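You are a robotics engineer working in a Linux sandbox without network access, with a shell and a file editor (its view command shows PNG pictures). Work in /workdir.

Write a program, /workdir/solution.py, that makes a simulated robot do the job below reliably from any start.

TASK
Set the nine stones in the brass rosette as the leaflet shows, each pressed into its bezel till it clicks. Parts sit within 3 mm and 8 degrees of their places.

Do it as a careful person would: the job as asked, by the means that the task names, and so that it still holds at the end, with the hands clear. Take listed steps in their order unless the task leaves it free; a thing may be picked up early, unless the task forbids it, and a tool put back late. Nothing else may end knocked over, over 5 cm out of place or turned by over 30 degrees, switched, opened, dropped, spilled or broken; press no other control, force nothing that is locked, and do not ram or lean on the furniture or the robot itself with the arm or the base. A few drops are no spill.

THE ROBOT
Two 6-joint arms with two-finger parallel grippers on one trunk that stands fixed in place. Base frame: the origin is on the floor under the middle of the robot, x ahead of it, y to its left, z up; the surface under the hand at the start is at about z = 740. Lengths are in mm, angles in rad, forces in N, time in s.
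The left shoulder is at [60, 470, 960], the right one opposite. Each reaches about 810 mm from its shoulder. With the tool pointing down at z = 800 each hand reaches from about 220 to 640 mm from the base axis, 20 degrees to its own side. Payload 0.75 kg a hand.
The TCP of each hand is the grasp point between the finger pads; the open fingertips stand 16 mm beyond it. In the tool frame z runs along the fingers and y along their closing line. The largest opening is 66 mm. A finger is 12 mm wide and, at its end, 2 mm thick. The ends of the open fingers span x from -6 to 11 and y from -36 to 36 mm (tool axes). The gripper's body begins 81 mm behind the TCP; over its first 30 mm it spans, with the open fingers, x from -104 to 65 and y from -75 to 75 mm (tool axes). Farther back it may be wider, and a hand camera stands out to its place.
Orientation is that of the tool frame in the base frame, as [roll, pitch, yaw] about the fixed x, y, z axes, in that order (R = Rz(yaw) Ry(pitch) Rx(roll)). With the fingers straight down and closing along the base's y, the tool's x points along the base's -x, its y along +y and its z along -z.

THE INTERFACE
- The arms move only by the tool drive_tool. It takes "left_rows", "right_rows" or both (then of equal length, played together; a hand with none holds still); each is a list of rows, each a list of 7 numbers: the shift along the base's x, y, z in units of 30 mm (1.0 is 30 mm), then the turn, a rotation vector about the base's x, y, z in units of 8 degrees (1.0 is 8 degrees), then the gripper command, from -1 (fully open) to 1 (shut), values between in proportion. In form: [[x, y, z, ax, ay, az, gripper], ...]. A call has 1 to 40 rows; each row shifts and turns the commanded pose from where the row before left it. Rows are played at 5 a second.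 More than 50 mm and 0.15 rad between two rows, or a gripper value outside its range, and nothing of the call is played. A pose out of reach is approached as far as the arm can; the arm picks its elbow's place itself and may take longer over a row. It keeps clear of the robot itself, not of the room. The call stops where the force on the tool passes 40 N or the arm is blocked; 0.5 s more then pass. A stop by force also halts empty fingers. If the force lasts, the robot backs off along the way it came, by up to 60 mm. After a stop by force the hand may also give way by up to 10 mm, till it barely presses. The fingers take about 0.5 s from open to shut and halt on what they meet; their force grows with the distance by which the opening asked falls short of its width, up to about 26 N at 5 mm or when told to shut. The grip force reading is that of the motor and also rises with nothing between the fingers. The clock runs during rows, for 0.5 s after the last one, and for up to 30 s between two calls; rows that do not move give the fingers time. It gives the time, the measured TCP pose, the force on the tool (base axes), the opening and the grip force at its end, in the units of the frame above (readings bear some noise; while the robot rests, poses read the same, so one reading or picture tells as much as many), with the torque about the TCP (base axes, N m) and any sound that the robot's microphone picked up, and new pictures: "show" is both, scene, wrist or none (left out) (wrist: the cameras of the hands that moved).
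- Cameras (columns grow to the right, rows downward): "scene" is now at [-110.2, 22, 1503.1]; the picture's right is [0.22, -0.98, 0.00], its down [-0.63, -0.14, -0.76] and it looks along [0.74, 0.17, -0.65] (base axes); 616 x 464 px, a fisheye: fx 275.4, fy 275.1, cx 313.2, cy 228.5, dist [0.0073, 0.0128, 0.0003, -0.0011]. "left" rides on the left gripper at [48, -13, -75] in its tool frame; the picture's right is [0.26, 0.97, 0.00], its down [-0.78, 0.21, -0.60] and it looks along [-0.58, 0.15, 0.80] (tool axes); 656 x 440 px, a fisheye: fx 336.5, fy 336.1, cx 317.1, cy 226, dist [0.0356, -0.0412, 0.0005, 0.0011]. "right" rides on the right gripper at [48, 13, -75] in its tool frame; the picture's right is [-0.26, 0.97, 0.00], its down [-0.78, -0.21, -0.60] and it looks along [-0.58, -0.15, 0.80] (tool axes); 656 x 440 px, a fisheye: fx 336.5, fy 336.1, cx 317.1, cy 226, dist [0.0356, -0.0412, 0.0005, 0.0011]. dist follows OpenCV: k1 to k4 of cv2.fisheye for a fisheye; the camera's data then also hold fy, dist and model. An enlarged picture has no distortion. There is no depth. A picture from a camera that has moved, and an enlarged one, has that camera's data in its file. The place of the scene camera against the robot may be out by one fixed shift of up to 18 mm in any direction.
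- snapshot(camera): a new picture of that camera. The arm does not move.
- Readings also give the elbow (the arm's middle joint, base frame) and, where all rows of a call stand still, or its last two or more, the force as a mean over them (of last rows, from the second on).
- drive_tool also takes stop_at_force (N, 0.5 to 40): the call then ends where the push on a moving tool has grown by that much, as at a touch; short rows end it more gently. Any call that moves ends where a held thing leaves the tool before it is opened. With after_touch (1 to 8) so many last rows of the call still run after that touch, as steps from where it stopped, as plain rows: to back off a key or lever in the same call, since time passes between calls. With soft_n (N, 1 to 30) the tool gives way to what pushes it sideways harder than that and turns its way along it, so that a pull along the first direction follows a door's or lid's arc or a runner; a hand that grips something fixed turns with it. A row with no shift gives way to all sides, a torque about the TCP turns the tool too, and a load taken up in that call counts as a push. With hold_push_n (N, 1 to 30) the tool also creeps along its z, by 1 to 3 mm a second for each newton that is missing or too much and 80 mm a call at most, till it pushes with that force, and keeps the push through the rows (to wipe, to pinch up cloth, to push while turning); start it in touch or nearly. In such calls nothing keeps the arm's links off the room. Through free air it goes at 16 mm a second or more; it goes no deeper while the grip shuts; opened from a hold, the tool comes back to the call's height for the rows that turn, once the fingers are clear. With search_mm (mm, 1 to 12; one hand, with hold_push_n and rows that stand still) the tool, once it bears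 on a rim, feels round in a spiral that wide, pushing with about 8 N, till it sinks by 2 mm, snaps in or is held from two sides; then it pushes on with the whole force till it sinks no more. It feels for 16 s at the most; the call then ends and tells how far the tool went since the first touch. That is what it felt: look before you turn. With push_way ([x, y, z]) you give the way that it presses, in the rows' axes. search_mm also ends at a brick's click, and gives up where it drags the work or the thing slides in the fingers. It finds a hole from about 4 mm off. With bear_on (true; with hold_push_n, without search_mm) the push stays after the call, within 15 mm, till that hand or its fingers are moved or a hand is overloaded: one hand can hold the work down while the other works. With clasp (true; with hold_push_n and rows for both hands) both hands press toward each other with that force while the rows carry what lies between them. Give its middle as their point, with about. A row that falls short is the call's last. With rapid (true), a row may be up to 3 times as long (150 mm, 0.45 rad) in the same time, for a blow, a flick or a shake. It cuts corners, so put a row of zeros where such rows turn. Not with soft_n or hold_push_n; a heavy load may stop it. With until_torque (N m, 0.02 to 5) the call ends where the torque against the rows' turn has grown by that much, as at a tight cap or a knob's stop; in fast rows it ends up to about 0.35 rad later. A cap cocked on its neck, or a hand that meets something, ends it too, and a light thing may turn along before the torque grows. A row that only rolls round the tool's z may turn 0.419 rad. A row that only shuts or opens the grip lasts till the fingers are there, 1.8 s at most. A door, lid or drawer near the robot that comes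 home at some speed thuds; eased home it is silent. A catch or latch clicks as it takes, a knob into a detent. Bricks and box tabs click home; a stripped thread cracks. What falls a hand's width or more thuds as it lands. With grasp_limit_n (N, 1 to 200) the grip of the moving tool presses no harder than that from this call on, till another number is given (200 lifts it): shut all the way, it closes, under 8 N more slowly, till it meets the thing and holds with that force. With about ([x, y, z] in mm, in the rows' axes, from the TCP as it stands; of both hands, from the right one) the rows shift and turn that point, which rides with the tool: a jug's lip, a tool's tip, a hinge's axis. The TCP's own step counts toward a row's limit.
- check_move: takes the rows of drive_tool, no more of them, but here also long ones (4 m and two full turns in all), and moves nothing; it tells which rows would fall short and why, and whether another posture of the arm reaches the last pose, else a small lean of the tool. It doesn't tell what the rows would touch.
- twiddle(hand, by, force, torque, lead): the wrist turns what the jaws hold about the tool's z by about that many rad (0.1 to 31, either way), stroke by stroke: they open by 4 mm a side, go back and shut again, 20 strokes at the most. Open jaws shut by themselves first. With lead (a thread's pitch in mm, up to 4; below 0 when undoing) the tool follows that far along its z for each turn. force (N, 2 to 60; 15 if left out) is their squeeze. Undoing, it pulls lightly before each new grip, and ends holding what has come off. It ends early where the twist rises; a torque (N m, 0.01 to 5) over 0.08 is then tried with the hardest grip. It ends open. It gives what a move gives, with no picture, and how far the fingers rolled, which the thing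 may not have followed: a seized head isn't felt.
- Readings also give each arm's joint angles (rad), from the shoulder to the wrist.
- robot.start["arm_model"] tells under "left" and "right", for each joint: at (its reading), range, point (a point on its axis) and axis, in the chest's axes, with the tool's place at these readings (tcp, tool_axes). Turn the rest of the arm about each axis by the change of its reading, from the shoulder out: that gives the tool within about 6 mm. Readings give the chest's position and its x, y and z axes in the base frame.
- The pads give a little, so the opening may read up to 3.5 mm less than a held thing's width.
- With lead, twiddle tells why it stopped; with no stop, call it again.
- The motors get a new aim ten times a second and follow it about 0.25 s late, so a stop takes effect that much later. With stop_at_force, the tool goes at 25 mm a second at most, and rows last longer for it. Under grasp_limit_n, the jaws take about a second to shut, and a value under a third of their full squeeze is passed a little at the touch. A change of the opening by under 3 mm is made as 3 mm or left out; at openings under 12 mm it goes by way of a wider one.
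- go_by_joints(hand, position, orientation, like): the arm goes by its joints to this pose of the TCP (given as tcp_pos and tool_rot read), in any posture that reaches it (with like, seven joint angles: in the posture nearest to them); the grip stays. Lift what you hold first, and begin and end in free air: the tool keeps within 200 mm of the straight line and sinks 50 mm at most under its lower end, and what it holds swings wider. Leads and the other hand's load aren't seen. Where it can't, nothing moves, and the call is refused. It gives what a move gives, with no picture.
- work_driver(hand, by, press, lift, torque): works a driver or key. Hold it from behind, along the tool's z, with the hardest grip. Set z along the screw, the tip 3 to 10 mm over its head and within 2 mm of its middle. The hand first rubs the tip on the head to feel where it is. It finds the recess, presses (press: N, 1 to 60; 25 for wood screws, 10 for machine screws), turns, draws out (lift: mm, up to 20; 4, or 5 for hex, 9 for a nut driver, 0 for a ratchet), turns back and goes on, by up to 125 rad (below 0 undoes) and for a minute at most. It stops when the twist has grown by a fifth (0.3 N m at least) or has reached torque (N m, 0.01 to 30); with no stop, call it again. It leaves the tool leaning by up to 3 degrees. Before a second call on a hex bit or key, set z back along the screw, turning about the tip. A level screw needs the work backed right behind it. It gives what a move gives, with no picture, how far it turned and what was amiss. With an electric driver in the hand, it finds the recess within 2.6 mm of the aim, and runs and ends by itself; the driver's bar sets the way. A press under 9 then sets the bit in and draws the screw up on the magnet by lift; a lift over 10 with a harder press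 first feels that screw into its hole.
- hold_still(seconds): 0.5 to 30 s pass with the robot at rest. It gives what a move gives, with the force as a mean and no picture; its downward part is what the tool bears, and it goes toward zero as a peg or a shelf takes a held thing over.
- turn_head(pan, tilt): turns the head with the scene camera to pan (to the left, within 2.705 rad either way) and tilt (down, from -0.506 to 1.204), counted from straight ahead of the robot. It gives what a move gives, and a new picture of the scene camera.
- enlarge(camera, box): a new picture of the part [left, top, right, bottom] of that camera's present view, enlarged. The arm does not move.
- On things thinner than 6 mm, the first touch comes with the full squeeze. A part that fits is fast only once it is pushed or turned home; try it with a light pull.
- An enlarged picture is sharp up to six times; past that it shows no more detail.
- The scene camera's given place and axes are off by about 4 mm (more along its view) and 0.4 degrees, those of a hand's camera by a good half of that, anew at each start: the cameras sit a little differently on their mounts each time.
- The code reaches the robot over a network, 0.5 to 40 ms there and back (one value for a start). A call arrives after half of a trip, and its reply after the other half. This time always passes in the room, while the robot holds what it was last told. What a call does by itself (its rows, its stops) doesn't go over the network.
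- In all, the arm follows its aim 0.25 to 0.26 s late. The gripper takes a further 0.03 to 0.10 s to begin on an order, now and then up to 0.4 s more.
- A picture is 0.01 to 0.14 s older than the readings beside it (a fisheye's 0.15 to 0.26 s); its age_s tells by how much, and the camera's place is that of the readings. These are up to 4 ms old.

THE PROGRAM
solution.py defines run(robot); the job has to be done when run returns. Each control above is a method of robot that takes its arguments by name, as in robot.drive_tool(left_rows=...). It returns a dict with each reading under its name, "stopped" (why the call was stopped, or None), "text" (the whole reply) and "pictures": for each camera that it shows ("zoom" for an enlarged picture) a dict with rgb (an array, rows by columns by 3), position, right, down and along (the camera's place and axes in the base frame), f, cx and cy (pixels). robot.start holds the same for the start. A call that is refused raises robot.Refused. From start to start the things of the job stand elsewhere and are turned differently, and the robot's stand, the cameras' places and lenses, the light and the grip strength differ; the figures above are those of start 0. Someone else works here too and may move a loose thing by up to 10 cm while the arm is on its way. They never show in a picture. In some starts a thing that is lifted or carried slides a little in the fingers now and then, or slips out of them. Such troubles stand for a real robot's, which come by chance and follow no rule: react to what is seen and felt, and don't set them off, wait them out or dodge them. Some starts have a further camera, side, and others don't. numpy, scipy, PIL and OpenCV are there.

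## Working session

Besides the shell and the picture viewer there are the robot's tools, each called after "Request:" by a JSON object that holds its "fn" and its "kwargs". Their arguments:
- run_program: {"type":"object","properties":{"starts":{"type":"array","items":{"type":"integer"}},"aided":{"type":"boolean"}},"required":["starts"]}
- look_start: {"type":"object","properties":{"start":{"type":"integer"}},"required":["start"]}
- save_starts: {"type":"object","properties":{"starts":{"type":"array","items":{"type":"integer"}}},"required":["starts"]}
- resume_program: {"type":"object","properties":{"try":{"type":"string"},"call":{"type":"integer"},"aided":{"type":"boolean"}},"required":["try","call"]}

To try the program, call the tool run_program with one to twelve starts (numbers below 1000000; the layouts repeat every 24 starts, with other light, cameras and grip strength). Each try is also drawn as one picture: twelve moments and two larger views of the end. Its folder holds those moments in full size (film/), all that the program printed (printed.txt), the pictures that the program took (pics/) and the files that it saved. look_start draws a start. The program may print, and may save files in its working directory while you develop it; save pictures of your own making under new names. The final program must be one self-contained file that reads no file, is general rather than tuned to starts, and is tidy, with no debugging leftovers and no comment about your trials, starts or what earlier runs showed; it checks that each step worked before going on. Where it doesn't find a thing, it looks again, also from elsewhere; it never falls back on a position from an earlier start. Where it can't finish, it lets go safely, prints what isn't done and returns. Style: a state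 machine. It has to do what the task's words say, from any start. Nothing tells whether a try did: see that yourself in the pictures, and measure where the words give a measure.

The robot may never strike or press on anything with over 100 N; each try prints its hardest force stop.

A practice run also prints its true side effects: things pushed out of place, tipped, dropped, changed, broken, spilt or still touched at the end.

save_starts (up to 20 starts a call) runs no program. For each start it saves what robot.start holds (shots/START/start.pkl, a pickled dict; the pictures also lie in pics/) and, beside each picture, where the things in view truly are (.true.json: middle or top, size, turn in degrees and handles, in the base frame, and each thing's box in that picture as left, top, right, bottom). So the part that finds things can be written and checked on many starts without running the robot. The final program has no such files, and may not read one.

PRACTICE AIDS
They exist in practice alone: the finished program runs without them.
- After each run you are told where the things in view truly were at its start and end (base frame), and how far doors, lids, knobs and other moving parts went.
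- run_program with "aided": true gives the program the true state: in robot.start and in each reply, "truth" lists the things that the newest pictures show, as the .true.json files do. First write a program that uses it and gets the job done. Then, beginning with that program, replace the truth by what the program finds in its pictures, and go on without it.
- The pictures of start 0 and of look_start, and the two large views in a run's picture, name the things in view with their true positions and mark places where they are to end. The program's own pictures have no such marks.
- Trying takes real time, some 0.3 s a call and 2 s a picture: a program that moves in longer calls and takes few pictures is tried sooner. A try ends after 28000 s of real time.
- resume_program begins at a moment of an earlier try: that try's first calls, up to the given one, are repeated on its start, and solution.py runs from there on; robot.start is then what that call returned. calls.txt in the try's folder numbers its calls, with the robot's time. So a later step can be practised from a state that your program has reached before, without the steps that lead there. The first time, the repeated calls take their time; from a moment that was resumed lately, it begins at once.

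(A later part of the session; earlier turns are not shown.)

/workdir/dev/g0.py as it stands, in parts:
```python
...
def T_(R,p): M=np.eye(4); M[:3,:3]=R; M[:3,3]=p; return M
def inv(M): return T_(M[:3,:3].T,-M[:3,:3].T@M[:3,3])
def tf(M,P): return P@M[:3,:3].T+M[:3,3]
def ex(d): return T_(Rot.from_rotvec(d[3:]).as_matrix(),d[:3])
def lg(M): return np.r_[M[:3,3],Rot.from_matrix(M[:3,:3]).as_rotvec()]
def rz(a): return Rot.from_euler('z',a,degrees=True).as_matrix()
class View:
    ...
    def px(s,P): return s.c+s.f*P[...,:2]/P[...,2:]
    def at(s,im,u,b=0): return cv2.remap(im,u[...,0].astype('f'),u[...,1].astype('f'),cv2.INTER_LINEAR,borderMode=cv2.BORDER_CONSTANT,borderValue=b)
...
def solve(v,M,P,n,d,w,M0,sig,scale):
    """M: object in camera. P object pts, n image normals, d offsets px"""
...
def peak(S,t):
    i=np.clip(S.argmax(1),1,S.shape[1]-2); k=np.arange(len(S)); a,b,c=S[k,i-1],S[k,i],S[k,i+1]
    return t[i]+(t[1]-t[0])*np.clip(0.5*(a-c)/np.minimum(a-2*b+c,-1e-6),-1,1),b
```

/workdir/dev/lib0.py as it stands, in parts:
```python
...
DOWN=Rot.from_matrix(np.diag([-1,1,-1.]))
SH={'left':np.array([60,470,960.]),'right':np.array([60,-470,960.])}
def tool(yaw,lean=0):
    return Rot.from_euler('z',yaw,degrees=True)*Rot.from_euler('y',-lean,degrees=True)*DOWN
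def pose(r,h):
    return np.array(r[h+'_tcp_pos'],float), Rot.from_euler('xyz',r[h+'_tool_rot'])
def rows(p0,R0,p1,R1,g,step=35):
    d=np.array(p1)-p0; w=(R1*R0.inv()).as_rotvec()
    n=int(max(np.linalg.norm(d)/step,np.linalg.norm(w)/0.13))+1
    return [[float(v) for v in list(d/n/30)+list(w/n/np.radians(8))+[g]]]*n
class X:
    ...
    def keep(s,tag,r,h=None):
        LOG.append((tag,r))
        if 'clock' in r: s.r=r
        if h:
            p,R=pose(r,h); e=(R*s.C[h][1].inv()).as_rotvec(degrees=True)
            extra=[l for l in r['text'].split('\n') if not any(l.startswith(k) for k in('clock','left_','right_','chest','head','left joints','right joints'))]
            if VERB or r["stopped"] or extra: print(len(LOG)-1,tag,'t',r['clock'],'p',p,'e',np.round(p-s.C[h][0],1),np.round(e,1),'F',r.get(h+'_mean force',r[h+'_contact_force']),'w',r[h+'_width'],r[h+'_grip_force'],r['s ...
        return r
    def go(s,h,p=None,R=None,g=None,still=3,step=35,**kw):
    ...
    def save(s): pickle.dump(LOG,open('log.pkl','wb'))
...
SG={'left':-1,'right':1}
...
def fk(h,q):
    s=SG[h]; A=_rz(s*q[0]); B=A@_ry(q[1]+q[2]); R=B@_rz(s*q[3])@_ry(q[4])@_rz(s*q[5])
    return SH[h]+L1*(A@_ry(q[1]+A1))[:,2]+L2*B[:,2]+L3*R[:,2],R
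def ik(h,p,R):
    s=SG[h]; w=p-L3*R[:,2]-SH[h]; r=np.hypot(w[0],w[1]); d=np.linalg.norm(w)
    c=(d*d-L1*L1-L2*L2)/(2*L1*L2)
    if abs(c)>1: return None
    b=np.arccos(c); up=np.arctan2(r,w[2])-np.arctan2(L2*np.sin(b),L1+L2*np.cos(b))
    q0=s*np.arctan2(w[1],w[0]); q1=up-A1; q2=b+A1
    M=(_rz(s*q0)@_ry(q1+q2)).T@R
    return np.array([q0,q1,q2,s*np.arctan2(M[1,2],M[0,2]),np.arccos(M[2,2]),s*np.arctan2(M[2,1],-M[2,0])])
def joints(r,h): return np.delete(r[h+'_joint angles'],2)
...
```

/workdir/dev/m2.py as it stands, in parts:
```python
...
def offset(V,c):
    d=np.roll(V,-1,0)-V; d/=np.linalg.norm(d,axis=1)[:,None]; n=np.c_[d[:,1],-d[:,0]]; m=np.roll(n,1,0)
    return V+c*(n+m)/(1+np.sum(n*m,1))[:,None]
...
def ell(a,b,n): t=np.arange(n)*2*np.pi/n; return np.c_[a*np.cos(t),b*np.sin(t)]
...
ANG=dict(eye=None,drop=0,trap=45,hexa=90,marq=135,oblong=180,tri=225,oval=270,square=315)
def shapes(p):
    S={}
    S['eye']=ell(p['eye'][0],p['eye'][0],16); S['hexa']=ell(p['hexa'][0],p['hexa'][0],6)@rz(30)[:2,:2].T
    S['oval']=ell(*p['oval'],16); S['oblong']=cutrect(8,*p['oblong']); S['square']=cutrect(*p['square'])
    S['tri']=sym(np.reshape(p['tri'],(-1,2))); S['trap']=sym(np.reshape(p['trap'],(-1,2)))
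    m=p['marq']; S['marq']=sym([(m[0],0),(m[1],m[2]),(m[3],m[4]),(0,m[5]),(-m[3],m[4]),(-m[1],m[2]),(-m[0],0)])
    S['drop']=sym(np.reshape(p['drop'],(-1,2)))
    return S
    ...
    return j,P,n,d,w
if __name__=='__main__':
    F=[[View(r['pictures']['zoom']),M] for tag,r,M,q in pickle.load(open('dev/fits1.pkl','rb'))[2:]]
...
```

View /workdir/pics/a.png

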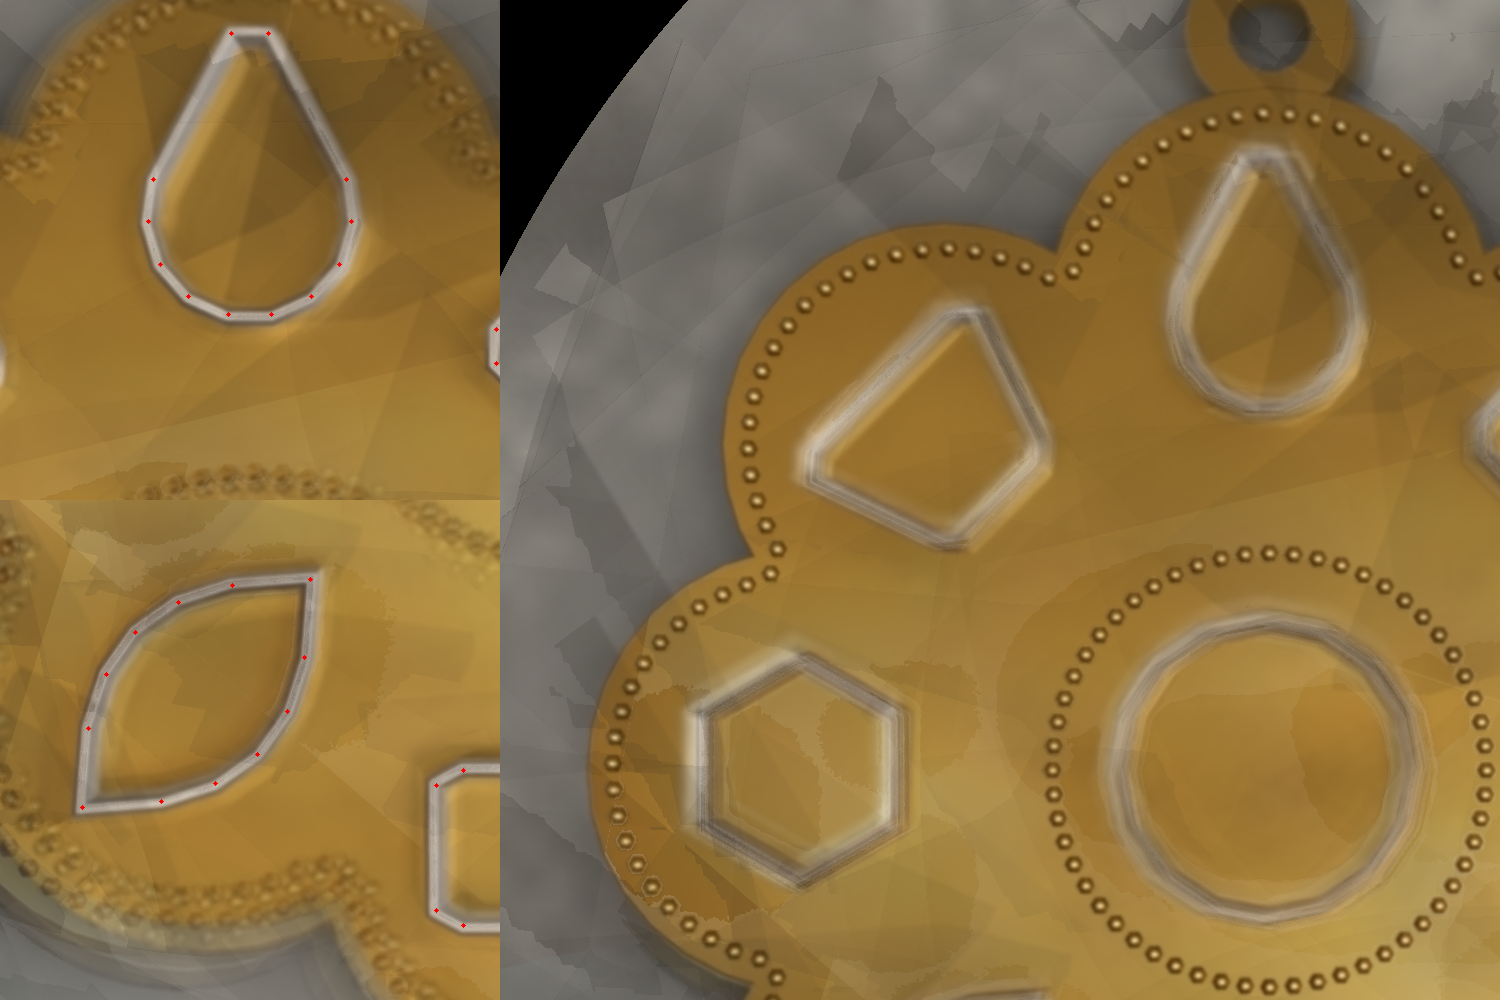

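```bash
cd /workdir; cat > dev/cal.py <<'EOF'
import sys; sys.path.insert(0,'dev')
from g0 import *
from lib0 import fk,ik,pose,joints,SH,SG
from scipy.optimize import least_squares
np.set_printoptions(precision=2,suppress=True,linewidth=170)
F=pickle.load(open('dev/fits1.pkl','rb'))[2:]; Ms=pickle.load(open('dev/fits2.pkl','rb'))[1]
W=T_(np.eye(3),[510,-110,740])
for h in('right','left'):
    D=[]
    for (tag,r,_,_),M in zip(F,Ms):
        if h in tag:
            v=View(r['pictures']['zoom']); p,R=pose(r['_state'],h); Tr=T_(R.as_matrix(),p); q=ik(h,p,R.as_matrix())
            X=inv(Tr)@v.cam; true=W@inv(M); Tt=true@inv(X)
            D.append((q,X,true,r['_state'][h+'_mean force']))
            qt=ik(h,Tt[:3,3],Tt[:3,:3])
            print(q,'tool err',Tt[:3,3]-p,np.degrees(lg(Tt@inv(Tr))[3:]),'dq deg',np.degrees(qt-q) if qt is not None else '')
    print(D[0][1],D[-1][1][:3,3])
    def res(x,pr=True):
        out=[]
        for q,X,true,f in D:
            p,R=fk(h,q+x[:6]); E=inv(true)@T_(R,p)@X@ex(x[6:12]); out.append(lg(E)*[1,1,1,200,200,200])
        return np.r_[np.ravel(out),x[:6]/.05,x[6:9]/2,x[9:12]/.004] if pr else np.array(out)
    s=least_squares(res,np.zeros(12)); print(np.degrees(s.x[:6]),s.x[6:9],np.degrees(s.x[9:])); r=res(s.x,False); print('rms',r[:,:3].std(0),np.degrees(r[:,3:].std(0)/200))
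EOF
python3 dev/cal.py
```

```text
[ 0.65  0.88  1.02 -0.01  1.28 -2.96] tool err [ 0.47 -4.11 -1.8 ] [2.04 1.14 1.12] dq deg [-1.2  -0.58  1.51  2.35 -1.21 -3.11]
[ 0.52  1.15  0.57  0.3   1.64 -2.1 ] tool err [-2.73 -3.16  1.22] [3.   0.3  1.25] dq deg [-0.92 -2.85  5.88  2.21 -3.22 -3.8 ]
[ 0.75  0.8   1.08 -0.33  1.19 -1.92] tool err [-3.26 -5.41 -3.81] [1.08 1.48 1.14] dq deg [-0.87 -1.21  2.67  1.92 -1.8  -2.18]
[ 0.57  0.97  0.81  0.01  1.4  -1.67] tool err [-4.4  -2.65 -1.41] [2.12 0.83 1.43] dq deg [-0.75 -1.84  3.92  2.22 -2.42 -2.76]
[ 0.83  0.95  0.99 -0.35  1.24 -1.57] tool err [-3.88 -5.18 -4.03] [1.01 1.76 0.96] dq deg [-0.74 -1.24  2.87  1.85 -1.87 -1.91]
[ 0.6   0.82  1.08  0.01  1.3  -1.39] tool err [-4.54 -1.17 -1.06] [2.05 0.76 1.16] dq deg [-0.6  -1.27  2.67  2.16 -1.84 -2.53]
[ 0.8   1.06  0.67 -0.3   1.57 -1.2 ] tool err [-5.92 -2.98 -4.09] [1.35 1.81 1.42] dq deg [-0.45 -2.36  5.06  1.91 -2.94 -1.48]
[ 0.48  0.71  1.43  0.4   0.87 -1.17] tool err [-1.13  0.27  1.15] [ 1.62 -0.48  0.34] dq deg [-0.4  -0.63  1.42  2.33 -1.27 -2.61]
[ 0.61  0.92  0.77  0.02  1.48 -0.81] tool err [-4.62  0.85 -1.33] [2.03 0.77 1.64] dq deg [-0.39 -1.54  3.26  2.1  -2.14 -2.4 ]
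[ 0.6   0.84  1.    0.02  1.34 -0.71] tool err [-4.39  1.39 -1.05] [2.04 0.73 1.3 ] dq deg [-0.37 -1.03  2.21  2.12 -1.64 -2.32]
[ 0.64  1.06  0.58  0.02  1.52 -0.66] tool err [-4.71  0.97 -1.14] [1.9  0.79 1.68] dq deg [-0.32 -2.06  4.32  1.99 -2.66 -2.28]
[ 0.63  1.07  0.53  0.02  1.57 -0.5 ] tool err [-4.28  1.59 -1.18] [1.91 0.83 1.78] dq deg [-0.31 -1.98  4.17  2.   -2.56 -2.27]
[ 0.56  0.5   1.71  0.13  0.62 -0.27] tool err [-0.28  1.71  0.16] [ 0.86 -0.04  0.26] dq deg [-0.13 -0.06  0.26  1.51 -0.57 -1.45]
[0.73 0.83 1.05 0.02 1.27 0.  ] tool err [-2.87  3.06 -1.35] [1.61 0.93 1.16] dq deg [-0.22 -0.18  0.66  1.91 -0.78 -1.99]
[0.76 0.65 1.57 0.01 0.6  0.  ] tool err [-0.09  1.05 -0.74] [0.63 0.27 0.32] dq deg [-0.2   0.1   0.05  1.41 -0.36 -1.46]
[0.63 0.64 1.37 0.02 1.14 0.12] tool err [-2.2   3.84 -1.3 ] [1.57 0.68 0.88] dq deg [-0.16 -0.    0.32  1.85 -0.64 -1.85]
[0.72 0.76 1.08 0.01 1.3  0.51] tool err [-1.29  4.12 -1.56] [1.51 0.99 1.2 ] dq deg [-0.25  0.34 -0.29  1.87 -0.26 -1.95]
[0.75 0.79 1.14 0.01 1.19 0.54] tool err [-1.02  3.79 -1.59] [1.47 1.03 1.06] dq deg [-0.3   0.38 -0.36  1.93 -0.21 -2.05]
[ 0.78  0.61  1.69 -0.6   0.47  1.04] tool err [ 1.4  -0.69 -2.15] [-0.13  0.74 -0.04] dq deg [-0.35  0.45 -0.68  1.85  0.42 -1.96]
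[ 0.67  0.96  0.7  -0.01  1.48  1.15] tool err [ 1.2   2.75 -1.82] [1.63 1.06 1.57] dq deg [-0.53  0.9  -1.39  1.95  0.34 -2.27]
[0.51 0.98 0.81 0.34 1.37 1.53] tool err [4.9  0.87 0.52] [2.55 0.41 1.24] dq deg [-0.95  1.27 -2.02  2.43  0.82 -2.57]
[ 0.84  0.77  1.31 -0.41  1.02  1.54] tool err [ 1.16  0.32 -3.63] [0.47 1.8  0.53] dq deg [-0.69  0.75 -1.13  2.17  0.43 -2.58]
[ 0.94  0.67  1.59 -0.69  0.77  1.56] tool err [ 1.34 -1.06 -3.89] [-0.3   1.53  0.09] dq deg [-0.61  0.67 -0.98  2.26  0.4  -2.65]
[ 0.71  1.14  0.37 -0.02  1.64  2.24] tool err [ 2.87 -1.48 -2.19] [1.88 1.4  1.87] dq deg [-1.06  0.61 -0.8   2.3   0.03 -2.8 ]
[ 0.71  0.95  0.92 -0.02  1.31  2.35] tool err [ 3.01 -1.51 -1.78] [1.94 1.3  1.19] dq deg [-1.11  0.26 -0.17  2.3  -0.36 -2.99]
[0.71 0.84 1.17 0.08 0.84 2.86] tool err [ 4.43 -4.6  -1.27] [1.38 0.67 0.77] dq deg [-1.3   0.08  0.28  2.76 -0.46 -3.45]
[[ -0.25  -0.78  -0.58  47.03]
 [  0.97  -0.2   -0.15  11.62]
 [  0.    -0.6    0.8  -75.78]
 [  0.     0.     0.     1.  ]] [ 46.74  11.54 -75.58]
[-0.75 -0.41  0.6   2.15 -0.38 -2.5 ] [ 4.27 -1.8   1.94] [-0.06 -0.12 -0.17]
rms [0.61 0.65 0.38] [0.13 0.07 0.07]
[ 0.85  0.99  0.88  0.36  0.86 -0.7 ] tool err [-1.83 -1.15 -1.97] [ 0.29 -0.26 -0.19] dq deg [ 0.31  0.13  0.04 -0.48 -0.2   0.22]
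[ 0.87  0.98  0.97  0.26  0.74 -0.47] tool err [-1.79 -1.28 -1.88] [ 0.24 -0.32 -0.21] dq deg [ 0.32  0.14  0.05 -0.54 -0.27  0.29]
[ 1.    1.03  0.74 -0.15  1.06  0.47] tool err [-0.64 -1.72 -0.9 ] [ 0.24 -0.65 -0.01] dq deg [ 0.36  0.32 -0.37 -0.87 -0.02  0.56]
[ 0.96  0.99  0.98 -0.3   0.74  0.59] tool err [-0.56 -2.16 -0.68] [ 0.24 -0.64 -0.01] dq deg [ 0.38  0.37 -0.47 -1.12  0.11  0.88]
[ 1.12  1.01  0.8  -0.44  1.    0.99] tool err [-0.24 -1.85 -1.28] [ 0.21 -0.8  -0.18] dq deg [ 0.32  0.48 -0.45 -0.99 -0.02  0.45]
[ 1.15  1.13  0.61 -0.45  1.1   1.05] tool err [ 0.03 -2.07  0.24] [ 0.09 -0.81  0.06] dq deg [ 0.31  0.66 -1.1  -0.88  0.39  0.4 ]
[[  0.26  -0.78  -0.58  47.58]
 [  0.97   0.21   0.16 -14.19]
 [ -0.    -0.6    0.8  -75.  ]
 [  0.     0.     0.     1.  ]] [ 47.67 -13.92 -74.95]
[ 0.25  0.26 -0.3  -0.78  0.11  0.43] [-0.88 -0.5   0.17] [-0.14 -0.04 -0.02]
rms [0.26 0.42 0.17] [0.02 0.08 0.07]
```

```bash
cd /workdir; python3 - <<'EOF'
import sys; sys.path.insert(0,'dev')
from g0 import *
from lib0 import pose
F=pickle.load(open('dev/fits1.pkl','rb'))[2:]
out=[]
for idx,h,mx in((13,'right',[4.27,-1.8,1.94,*np.radians([-.06,-.12,-.17])]),(30,'left',[-.88,-.5,.17,*np.radians([-.14,-.04,-.02])])):
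    r=F[idx][1]; v=View(r['pictures']['zoom']); p,R=pose(r['_state'],h); X=inv(T_(R.as_matrix(),p))@v.cam@ex(np.array(mx)); M=inv(X)
    im=(255*(v.rgb[:,:,::-1]/255.)**0.45).astype('u1'); im=cv2.resize(im,None,fx=2,fy=2,interpolation=cv2.INTER_CUBIC)
    for y in(-33,33):
        for z in(16,0,-16):
            for x in(-6,6,12,-12):
                u=v.px(tf(M,np.array([x,y,z],float)))*2+.5; cv2.circle(im,tuple(np.int32(u)),3,(0,0,255) if abs(x)==6 else (0,255,0),-1)
    out.append(im[500:]); print(X[:3,3])
cv2.imwrite('pics/a.png',np.vstack(out))
EOF
```

```text
[ 46.12403398  15.77757143 -72.85583948]
[ 47.63006313 -15.02546506 -74.80935952]
```

View /workdir/pics/a.png

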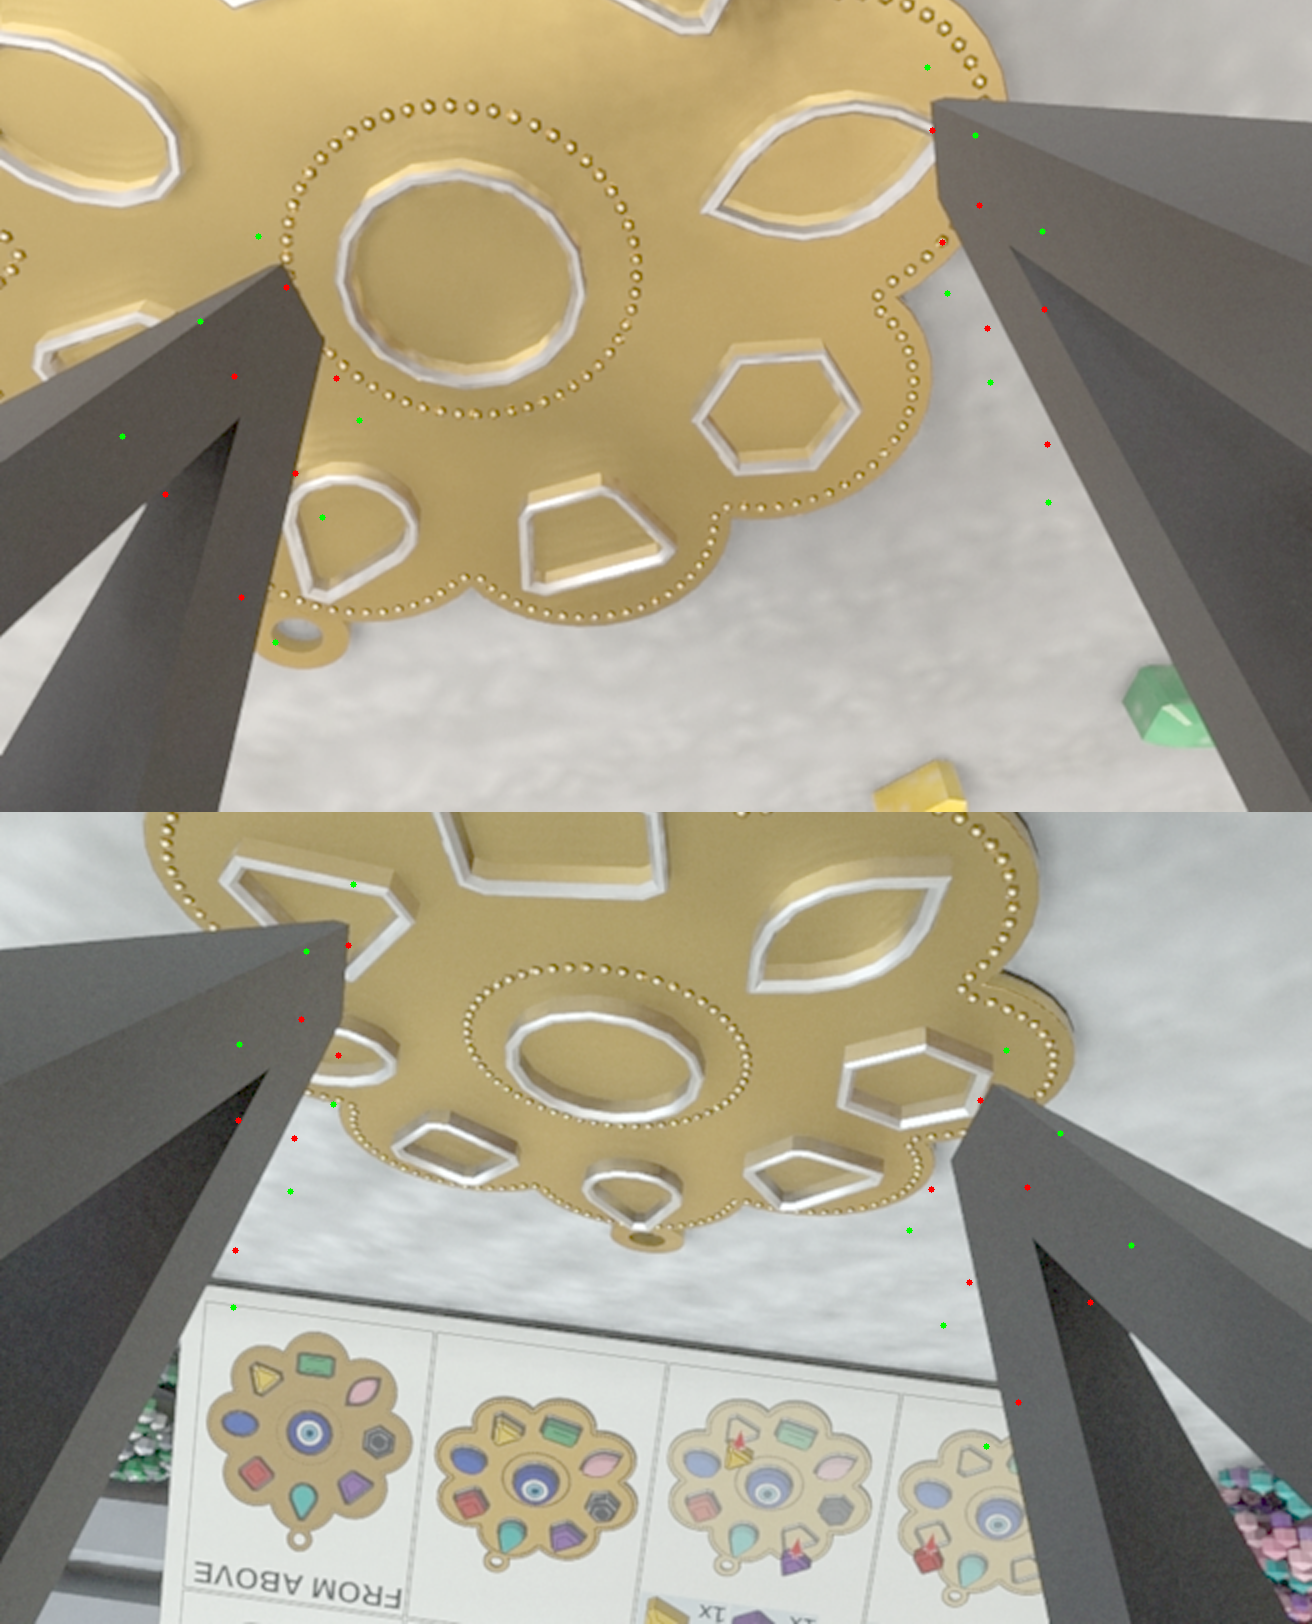

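```bash
cd /workdir; python3 - <<'EOF'
import sys; sys.path.insert(0,'dev')
from g0 import *
from lib0 import pose
np.set_printoptions(precision=1,suppress=True,linewidth=170)
F=pickle.load(open('dev/fits1.pkl','rb'))[2:]
for idx,h,mx,pts in((13,'right',[4.27,-1.8,1.94,*np.radians([-.06,-.12,-.17])],{33:[(932,101),(939,198),(1247,810),(1312,266)],-33:[(283,262),(323,340),(218,810),(0,436)],'o':[(946,98),(1312,122),(0,404)]}),
   (30,'left',[-.88,-.5,.17,*np.radians([-.14,-.04,-.02])],{-33:[(349,924-812),(342,1013-812),(30,1622-812),(0,1086-812)],33:[(990,1083-812),(951,1160-812),(1046,1622-812),(1312,1300-812)],'o':[(335,920-812),(0,950-812),(1312,1248-812)]})):
    r=F[idx][1]; v=View(r['pictures']['zoom']); p,R=pose(r['_state'],h); X=inv(T_(R.as_matrix(),p))@v.cam@ex(np.array(mx))
    ray=lambda u:X[:3,:3]@np.r_[((np.array([u[0],u[1]+500])-.5)/2-v.c)/v.f,1]
    for y in(33,-33):
        P=[X[:3,3]+ray(u)*(y-X[1,3])/ray(u)[1] for u in pts[y]]; print(h,*P)
    a,b=P[0],P[3]; 
    # outer edge: on the plane of the +x face
    k=(b[0]-a[0])/(b[2]-a[2]); n=np.array([1,0,-k])
    print('outer',*[X[:3,3]+ray(u)*(n@(a-X[:3,3]))/(n@ray(u)) for u in pts['o']])
EOF
```

```text
right [ 9.2 33.  15.1] [-1.  33.  15.9] [ -4.8  33.  -45.9] [ 25.3  33.  -44.1]
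right [  8.  -33.   17.9] [ -1.7 -33.   17.5] [-12.7 -33.  -31.5] [ 19.2 -33.  -24.7]
outer [ 7.9 34.9 18.1] [ 18.4  45.3 -21.7] [ 16.9 -39.9 -16. ]
left [ 8.2 33.  15.9] [-1.4 33.  15.4] [-12.4  33.  -32.8] [ 20.3  33.  -31.3]
left [  8.4 -33.   15.5] [ -1.2 -33.   16. ] [ -4.8 -33.  -47.3] [ 24.7 -33.  -43.4]
outer [  8.3 -34.4  15.9] [ 19.3 -43.1 -23.9] [ 18.9  39.6 -22.5]
```

```bash
cd /workdir; cat > dev/s1.py <<'EOF'
import sys; sys.path.insert(0,'dev')
from g0 import *
from m2 import shapes,ANG,ell,offset
from lib0 import pose
np.set_printoptions(precision=2,suppress=True,linewidth=170)
S=shapes(pickle.load(open('dev/fits2.pkl','rb'))[0]); S['eye']=ell(18.6,18.6,40)
NAME=dict(triangle='tri',eye='eye',oblong='oblong',square='square',hexagon='hexa',oval='oval',drop='drop',marquise='marq',trapeze='trap')
def body(k,hg=12,top=.6,pw=1.0,grow=0):
    V=offset(S[k],grow); rings=[(1,0),(1,hg)]
    if k in('eye','oval','drop','marq'): rings+=[(np.cos(t)**pw,hg+(17-hg)*np.sin(t)) for t in np.radians([22,45,68,85])]
    else: rings+=[(top,17)]
    return np.vstack([np.c_[V*s,V[:,0]*0+z] for s,z in rings])
def sil(v,M,X,step=3):
    u=v.px(tf(M,X)); h=cv2.convexHull(u.astype('f'),returnPoints=False)[:,0]; A=[];B=[];Tt=[];N=[]
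    for a,b in zip(h,np.roll(h,-1)):
        d=u[b]-u[a]; L=np.linalg.norm(d); n=max(1,int(round(L/step)))
        if L<1: continue
        for t in (np.arange(n)+.5)/n: A.append(a);B.append(b);Tt.append(t);N.append([d[1]/L,-d[0]/L])
    return np.array(A),np.array(B),np.array(Tt)[:,None],np.array(N)
def edge(v,u,n,rng):
    t=np.arange(-rng,rng+.01,.5); U=u[:,None]+n[:,None]*t[None,:,None]
    a=v.at(v.img,U+n[:,None]*1.5); b=v.at(v.img,U-n[:,None]*1.5)
    S=np.linalg.norm(a-b,axis=2)/(np.linalg.norm(a+b,axis=2).mean(1,keepdims=True)+20)*np.exp(-.5*(t/rng)**2); return peak(S,t)
if __name__=='__main__':
    L=pickle.load(open('runs/005_start0/log.pkl','rb')); T={t['name']:t for t in L[0][1]['truth']}; ims=[]
    for tag,r in L:
        if '_name' not in r: continue
        k=NAME[r['_name']]; t=[t for n,t in T.items() if r['_name'] in n][0]; v=View(r['pictures']['zoom'])
        W=T_(rz(t['yaw']+90+(ANG[k] or 0)),[*t['centre'][:2],740]); M0=inv(v.cam)@W
        c=v.img-v.img.mean(2,keepdims=True); m=(np.linalg.norm(c,axis=2)/(v.img.mean(2)+15)>.22) if k!='hexa' else v.img.max(2)<0.55*np.median(v.img.max(2))
        n,lab,st,cen=cv2.connectedComponentsWithStats(cv2.morphologyEx(m.astype('u1'),cv2.MORPH_OPEN,np.ones((5,5)))); i=1+np.argmin(np.linalg.norm(cen[1:]-328,axis=1)+1e4*(st[1:,4]<3000))
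        X=body(k); hull=cv2.convexHull(cv2.findNonZero((lab==i).astype('u1'))); mm=cv2.moments(hull); M=M0.copy()
        for _ in range(2):
            m2=cv2.moments(cv2.convexHull(v.px(tf(M,X)).astype('f'))); M[:2,3]+=(np.array([mm['m10'],mm['m01']])/mm['m00']-np.array([m2['m10'],m2['m01']])/m2['m00'])*M[2,3]/v.f
        x=np.array([12,.6,1.,0.]); x0=x.copy()
        for rng in(14,10,7,5,4,3,3,3):
            X=body(k,*x); A,B,tt,n=sil(v,M,X); P=X[A]*(1-tt)+X[B]*tt; d,w=edge(v,v.px(tf(M,P)),n,rng); w=np.clip(w/.1,0,1)
            M,res,H=solve(v,M,P,n,d,w,M0,np.array([5,5,5,.05,.05,.05]),max(.7,rng/4))
        print(k,'med',np.median(abs(res)).round(2),lg(inv(M0)@M)*[1,1,1,57.3,57.3,57.3])
        im=v.rgb[:,:,::-1].copy(); u=v.px(tf(M,X)); cc=u.mean(0).astype(int); im=cv2.resize((255*(im/255.)**.7).astype('u1'),None,fx=1,fy=1)
        for q in np.r_[u]: cv2.circle(im,tuple(np.int32(q*16)),20,(255,255,255),-1,cv2.LINE_AA,4)
        ims.append(cv2.getRectSubPix(im,(340,340),tuple(map(float,cc))))
    ims=ims[::2]+[ims[1],ims[3],ims[13]]
    cv2.imwrite('pics/a.png',np.vstack([np.hstack(ims[i:i+4]) for i in(0,4,8)]))
EOF
python3 dev/s1.py
```

```text
tri med 0.13 [ -1.04 -13.65  -1.28   3.03   1.52  -7.35]
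tri med 0.08 [-8.08  4.9  -5.05  4.51  2.16 -5.54]
eye med 0.42 [ 5.46 12.16 10.8  -4.82 -1.11  0.49]
eye med 0.15 [ 5.33 -6.82 -6.79 -5.42 -0.04 -0.55]
oblong med 1.15 [ 8.86  8.69 -1.49 -0.48  2.15  0.64]
oblong med 0.06 [-2.14 -7.69 -9.99 -3.4   5.36 -4.99]
square med 0.1 [-11.03   4.41   1.89  -1.61  -3.46  -7.07]
square med 0.06 [ 5.99 -6.37  1.55 -1.64 -3.67 -4.6 ]
hexa med 1.15 [-5.98 -3.37 -9.32  0.21 -1.92  2.38]
hexa med 0.55 [-8.04 -3.15  1.7  -1.14 -1.35 -4.23]
oval med 0.6 [ 2.89 -4.88  4.68  0.5  -0.08  0.87]
oval med 0.44 [-0.52  1.57  1.51  2.26  1.28  1.11]
drop med 0.13 [-6.1  -3.83  3.96  0.14  0.03 -1.37]
drop med 0.09 [-2.76  1.53  3.76  2.68 -1.24  0.77]
marq med 0.1 [ 3.15 -4.85  5.37  0.56  0.54  0.07]
marq med 0.12 [-2.36  2.22  5.91 -1.48  0.24  1.45]
trap med 0.27 [-1.22  4.63  5.78 -0.76 -0.37  0.72]
trap med 0.13 [-7.49 -2.49 -3.94  1.55 15.37  1.28]
```

View /workdir/pics/a.png

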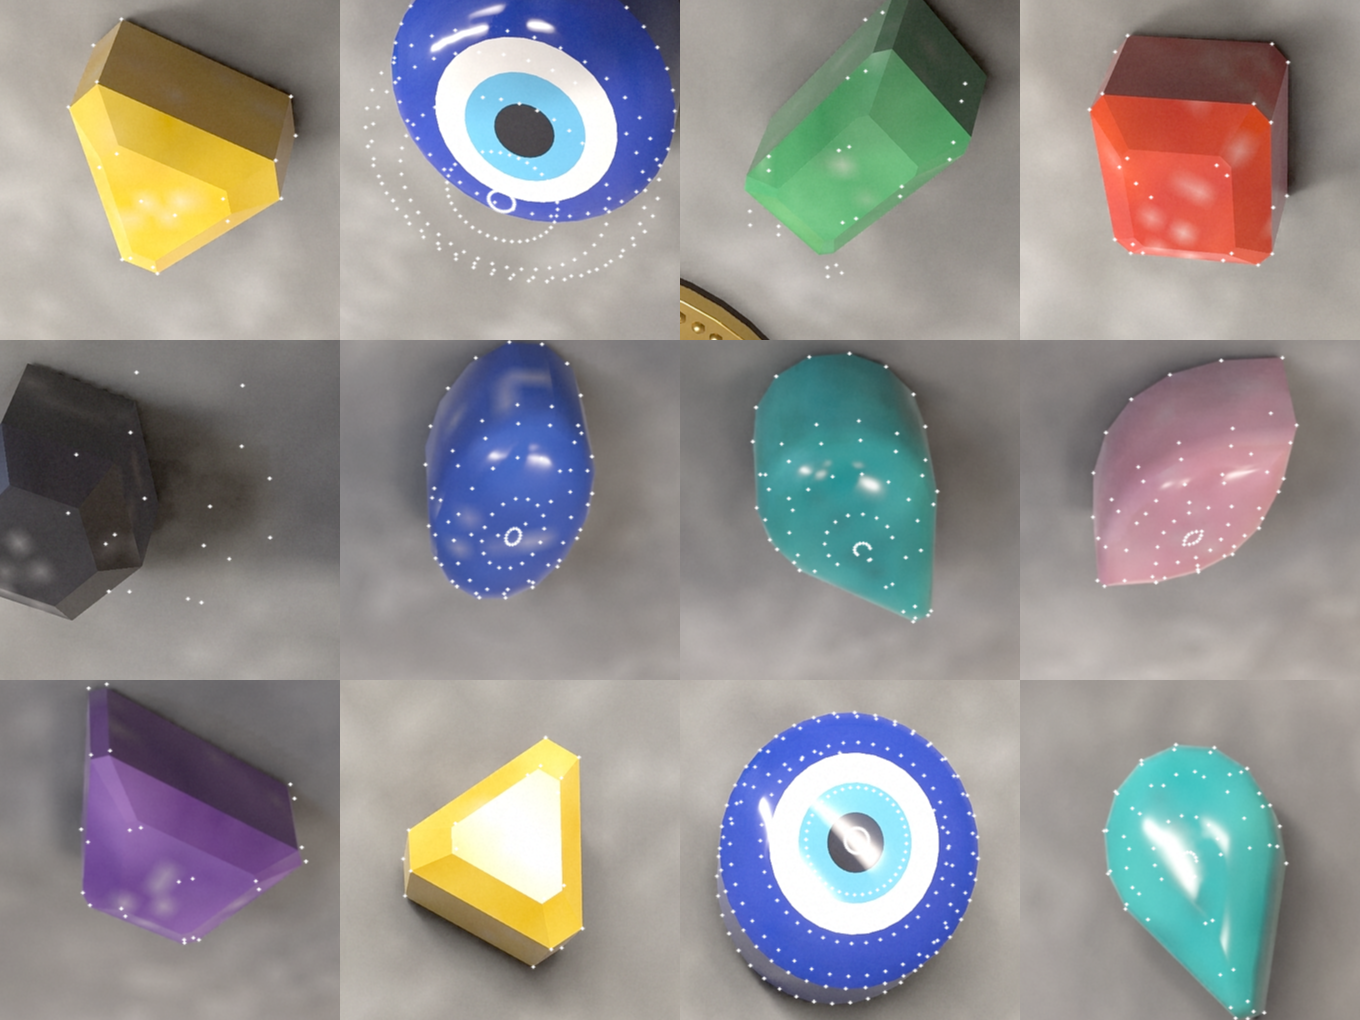

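```bash
cd /workdir; cat > dev/col.py <<'EOF'
import pickle,json,numpy as np,cv2
np.set_printoptions(precision=2,suppress=True,linewidth=170)
U=np.array([[1,-1,0],[1,1,-2]])/np.sqrt([[2],[6]])
A={}
for s in range(12):
    d=pickle.load(open(f'shots/{s}/start.pkl','rb')); ws=[]
    for cam in('scene','left','right'):
        im=d['pictures'][cam]['rgb'].astype('f'); l=np.log(im+10); c=l@U.T
        ok=(np.linalg.norm(c,axis=2)<.35)&(im.min(2)>70)&(im.max(2)<240)
        if cam=='scene': 
            b=[t for t in json.load(open(f'shots/{s}/pics/000_{cam}.true.json'))['things'] if 'rosette' in t['name']][0].get('box')
            if b: m=np.zeros_like(ok); m[b[1]:b[3]+20,b[0]-60:b[2]+60]=1; ok&=m
        w=np.median(im[ok],0); ws.append(w); w=w/w.mean(); l=np.log(im/w+10); c=l@U.T
        for t in json.load(open(f'shots/{s}/pics/000_{cam}.true.json'))['things']:
            if 'box' not in t: continue
            b=t['box']
            if b[0]<0 or b[1]<0 or b[2]>=im.shape[1]: continue
            cc=c[b[1]:b[3],b[0]:b[2]].reshape(-1,2); mg=np.linalg.norm(cc,axis=1); k=mg>=np.percentile(mg,65); m=np.median(cc[k],0)
            A.setdefault(t['name'],[]).append((np.degrees(np.arctan2(m[1],m[0])),np.linalg.norm(m),np.percentile(l[b[1]:b[3],b[0]:b[2]].mean(2),25)-np.log(ws[-1].mean()+10)))
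    print(s,*ws)
for k,v in A.items():
    v=np.array(v); print(k.ljust(28),len(v),'hue',np.percentile(v[:,0],[0,10,50,90,100]),'mag',np.percentile(v[:,1],[0,10,50,90,100]),'lum',np.percentile(v[:,2],[10,50,90]))
EOF
python3 dev/col.py
```

```text
0 [156. 150. 143.] [199. 191. 183.] [214. 202. 193.]
1 [115. 111. 104.] [159. 166. 161.] [168. 170. 164.]
2 [104. 101.  93.] [138. 128. 114.] [133. 126. 115.]
3 [141. 138. 127.] [178. 165. 148.] [170. 165. 155.]
4 [154. 131. 116.] [197. 172. 155.] [185. 176. 164.]
5 [156. 141. 123.] [173. 154. 135.] [192. 175. 154.]
6 [140. 140. 133.] [150. 157. 155.] [192. 185. 174.]
7 [150. 136. 118.] [179. 167. 148.] [185. 180. 163.]
8 [142. 135. 122.] [173. 164. 149.] [190. 189. 182.]
9 [153. 141. 123.] [145. 135. 119.] [171. 158. 141.]
10 [135. 123. 104.] [153. 134. 111.] [181. 172. 153.]
11 [165. 153. 137.] [149. 143. 129.] [177. 175. 165.]
turquoise drop stone         28 hue [-151.87 -151.51 -149.69 -148.33 -148.15] mag [0.44 0.56 0.7  0.85 0.86] lum [-0.37 -0.22 -0.16]
carnelian square stone       21 hue [34.71 36.3  39.26 41.72 42.31] mag [0.52 0.71 0.92 1.02 1.11] lum [-0.68 -0.57 -0.41]
lapis oval stone             24 hue [-108.93 -108.66 -105.69 -103.73 -103.4 ] mag [0.52 0.56 0.67 0.79 0.8 ] lum [-0.56 -0.38 -0.24]
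citrine triangle stone       20 hue [79.28 80.28 83.12 84.56 87.07] mag [0.32 0.52 0.64 0.75 0.83] lum [-0.4  -0.2  -0.13]
jade oblong stone            27 hue [163.17 165.45 170.07 172.34 175.17] mag [0.17 0.36 0.46 0.51 0.52] lum [-0.8  -0.42 -0.29]
rose quartz marquise stone   25 hue [-34.09  -3.29  15.69  20.64  25.15] mag [0.07 0.1  0.16 0.22 0.26] lum [-0.3  -0.17 -0.03]
glass eye cabochon           28 hue [-102.64 -102.12  -99.39  -96.73  -95.59] mag [0.4  0.47 0.62 0.83 0.89] lum [-0.71 -0.49 -0.38]
brass rosette                33 hue [48.06 72.61 76.07 77.75 79.69] mag [0.09 0.36 0.69 0.76 0.79] lum [-1.34 -0.6  -0.37]
onyx hexagon stone           24 hue [-85.98 -68.55  13.57  45.03  60.77] mag [0.03 0.04 0.06 0.1  0.11] lum [-1.15 -0.97 -0.8 ]
amethyst trapeze stone       22 hue [-57.62 -56.15 -54.3  -52.05 -51.68] mag [0.29 0.41 0.45 0.5  0.51] lum [-0.51 -0.33 -0.25]
```

```bash
cd /workdir; cat dev/lib0.py > solution.py; cat >> solution.py <<'EOF'
def run(robot):
    global VERB
    np.set_printoptions(precision=3,suppress=True,linewidth=200)
    x=X(robot); h='right'
    def gbj(p,R):
        q=ik(h,np.array(p,float),R.as_matrix())
        r=robot.go_by_joints(hand=h,position=[float(v) for v in p],orientation=[float(v) for v in R.as_euler('xyz')],like=[float(v) for v in np.insert(q,2,0)])
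        x.C[h]=(np.array(p,float),R); x.keep('gbj',r,h); print('gbj',r['clock'],np.round((q-joints(r,h))*1000))
    gbj([300,-450,900],DOWN)
    for R in(tool(0),tool(90),tool(180),tool(0,-20)):
        for y in(-226,0):
            rr=rows(*x.C[h],[330,y,775],R,-1,step=400)
            rr=[list(np.sum(rr,0)[:6])+[-1]]
            rr=[[float(v) for v in rr[0]]]+[[-1/3,0,0,0,0,0,-1]]*15
            try: print(y,np.round(R.as_euler('xyz'),2),robot.check_move(right_rows=rr)['text'][:330].replace('\n',' | '))
            except Exception as e: print('refused',e)
    for p in([420,-400,800],[600,-400,800]):
        gbj(p,DOWN)
        x.go(h,[p[0],p[1],775],g=1)
        for z in range(765,660,-10):
            r=x.go(h,[p[0],p[1],z],still=2); qc=ik(h,x.C[h][0],DOWN.as_matrix())
            print(z,r[h+'_tcp_pos'],r.get(h+'_mean force'),r[h+'_contact_force'],np.round((qc-joints(r,h))*1000))
            if r['stopped'] or r[h+'_contact_force'][2]>28: break
        x.go(h,[p[0],p[1],830])
    gbj([500,-400,800],DOWN)
    r=x.go(h,[500,-400,765]); 
    for n in(10,25):
        r=robot.drive_tool(right_rows=[[0,0,0,0,0,0,1]]*15,hold_push_n=n); print(n,r['clock'],r[h+'_tcp_pos'],r[h+'_tool_rot'],r.get(h+'_mean force'),r[h+'_contact_force'],[l for l in r['text'].split('\n') if not l.startswith(('left_','right_','chest','head'))])
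    r=robot.drive_tool(right_rows=[[0,0,1,0,0,0,1]]*2+[[0,0,0,0,0,0,1]]*3); print(r[h+'_tcp_pos'])
    x.save()
EOF
```

```text
(no output)
```

Request:
{"fn": "run_program", "kwargs": {"starts": [0]}}

```text
start 0: the program ran to its end; ended at 31 s after 27 calls; force stops 2, the hardest at 44 N; side effects: none; picture: runs/007_start0/film.png
truly, at the start (base frame, mm): turquoise drop stone middle [378.0, -89.0, 748.0], turned -37.0 degrees; carnelian square stone middle [335.0, 108.0, 749.0], turned 18.0 degrees; lapis oval stone middle [510.0, -261.0, 749.0], turned 2.0 degrees; citrine triangle stone middle [434.0, 354.0, 749.0], turned 7.0 degrees; jade oblong stone middle [462.0, 173.0, 749.0], turned -63.0 degrees; rose quartz marquise stone middle [460.0, -131.0, 749.0], turned 110.0 degrees; onyx hexagon stone middle [635.0, 203.0, 749.0], turned 42.0 degrees; amethyst trapeze stone middle [642.0, -170.0, 748.0], turned 26.0 degrees; glass eye cabochon middle [470.0, 259.0, 749.0], turned 70.0 degrees; brass rosette middle [520.0, 40.0, 745.0], turned -90.0 degrees
truly, at the end (base frame, mm): turquoise drop stone middle [378.0, -89.0, 748.0], turned -37.0 degrees; carnelian square stone middle [335.0, 108.0, 749.0], turned 18.0 degrees; lapis oval stone middle [510.0, -261.0, 749.0], turned 2.0 degrees; citrine triangle stone middle [434.0, 354.0, 749.0], turned 7.0 degrees; jade oblong stone middle [462.0, 173.0, 749.0], turned -63.0 degrees; rose quartz marquise stone middle [460.0, -131.0, 749.0], turned 110.0 degrees; onyx hexagon stone middle [635.0, 203.0, 749.0], turned 42.0 degrees; amethyst trapeze stone middle [642.0, -170.0, 748.0], turned 26.0 degrees; glass eye cabochon middle [470.0, 259.0, 749.0], turned 70.0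 degrees; brass rosette middle [520.0, 40.0, 745.0], turned -90.0 degrees; strand bale middle [890.0, -390.0, 775.0], turned -92.0 degrees
 44 N']
gbj 11.9 [ -0.  -2. -22.  -2.   9.  -2.]
9 go right t 13.3 p [ 597.  -399.6  771.6] e [-3.   0.4 -3.4] [ 0.   0.5 -0. ] F [0.53, 0.1, 1.51] w 0.0 0.0  ['stops so far: 1, the hardest at 44 N']
10 go right t 14.4 p [ 597.3 -400.2  761.4] e [-2.7 -0.2 -3.6] [ 0.   0.4 -0. ] F [1.02, -0.04, 1.44] w 0.0 0.1  ['stops so far: 1, the hardest at 44 N']
765 [597.3, -400.2, 761.4] [1.02, -0.04, 1.44] [1.8, 0.2, 1.9] [ -0.  -3. -10.  -2.   4.   2.]
11 go right t 15.6 p [ 597.3 -400.   755.9] e [-2.7  0.   0.9] [ 0.   0.4 -0. ] F [-3.25, -0.02, 7.92] w 0.0 0.0  ['stops so far: 1, the hardest at 44 N']
755 [597.3, -400.0, 755.9] [-3.25, -0.02, 7.92] [-3.9, -0.9, 8.3] [ -0.   5. -10.  -2.  -4.   2.]
12 go right t 16.7 p [ 597.6 -399.9  755.5] e [-2.4  0.1 10.5] [ 0.1  0.3 -0. ] F [-12.84, -1.3, 22.68] w 0.0 0.1  ['stops so far: 1, the hardest at 44 N']
745 [597.6, -399.9, 755.5] [-12.84, -1.3, 22.68] [-13.7, -1.6, 23.7] [ -0.  24. -12.  -2. -20.   2.]
13 go right t 17.7 p [ 597.3 -399.9  755.9] e [-2.7  0.1 20.9] [ 0.1  0.5 -0. ] F [-22.51, -1.88, 31.26] w 0.0 0.0 stopped in row 3 (right hand): the force on the tool passed its limit at 43 N (the readings are from after the stop); the commanded pose is now the measured one ['stops so far: 2, the hardest at 44 N', 'stopped in row 3 (right hand): the force on the tool passed its limit at 43 N (the readings are from after the stop); the commanded pose is now the measured one']
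735 [597.3, -399.9, 755.9] [-22.51, -1.88, 31.26] [0.4, 0.0, 7.1] [  1.  -6.  13.  -2. -16.   4.]
14 go right t 19.4 p [ 597.8 -402.4  816.8] e [ -2.2  -2.4 -13.2] [-0.1  1.  -0. ] F [0.24, -0.1, -2.27] w 0.0 0.0  ['stops so far: 2, the hardest at 44 N']
15 gbj t 20.9 p [ 495.1 -402.5  785.4] e [ -4.9  -2.5 -14.6] [-0.1  1.8 -0.2] F [4.9, 1.3, -2.8] w 0.0 0.1  ['stops so far: 2, the hardest at 44 N']
gbj 20.9 [  4. -34.   1.  -3.  -0.   4.]
16 go right t 22.4 p [ 497.1 -401.3  762.2] e [-2.9 -1.3 -2.8] [ 0.1  0.4 -0.2] F [0.89, -0.05, 1.43] w 0.0 0.0  ['stops so far: 2, the hardest at 44 N']
10 26.0 [497.4, -401.1, 756.0] [3.14, -0.005, 3.138] [-2.68, -0.79, 11.61] [-0.7, -0.4, 11.1] ['clock: 26.0', "right joints allow a turn about the tool's z of: [2.793, -3.142]", 'stops so far: 2, the hardest at 44 N']
25 29.5 [497.6, -401.1, 755.7] [3.14, -0.003, 3.138] [-10.89, -2.27, 24.95] [-11.0, -2.3, 24.8] ['clock: 29.5', "right joints allow a turn about the tool's z of: [2.793, -3.142]", 'stops so far: 2, the hardest at 44 N']
[489.3, -402.6, 791.5]
```

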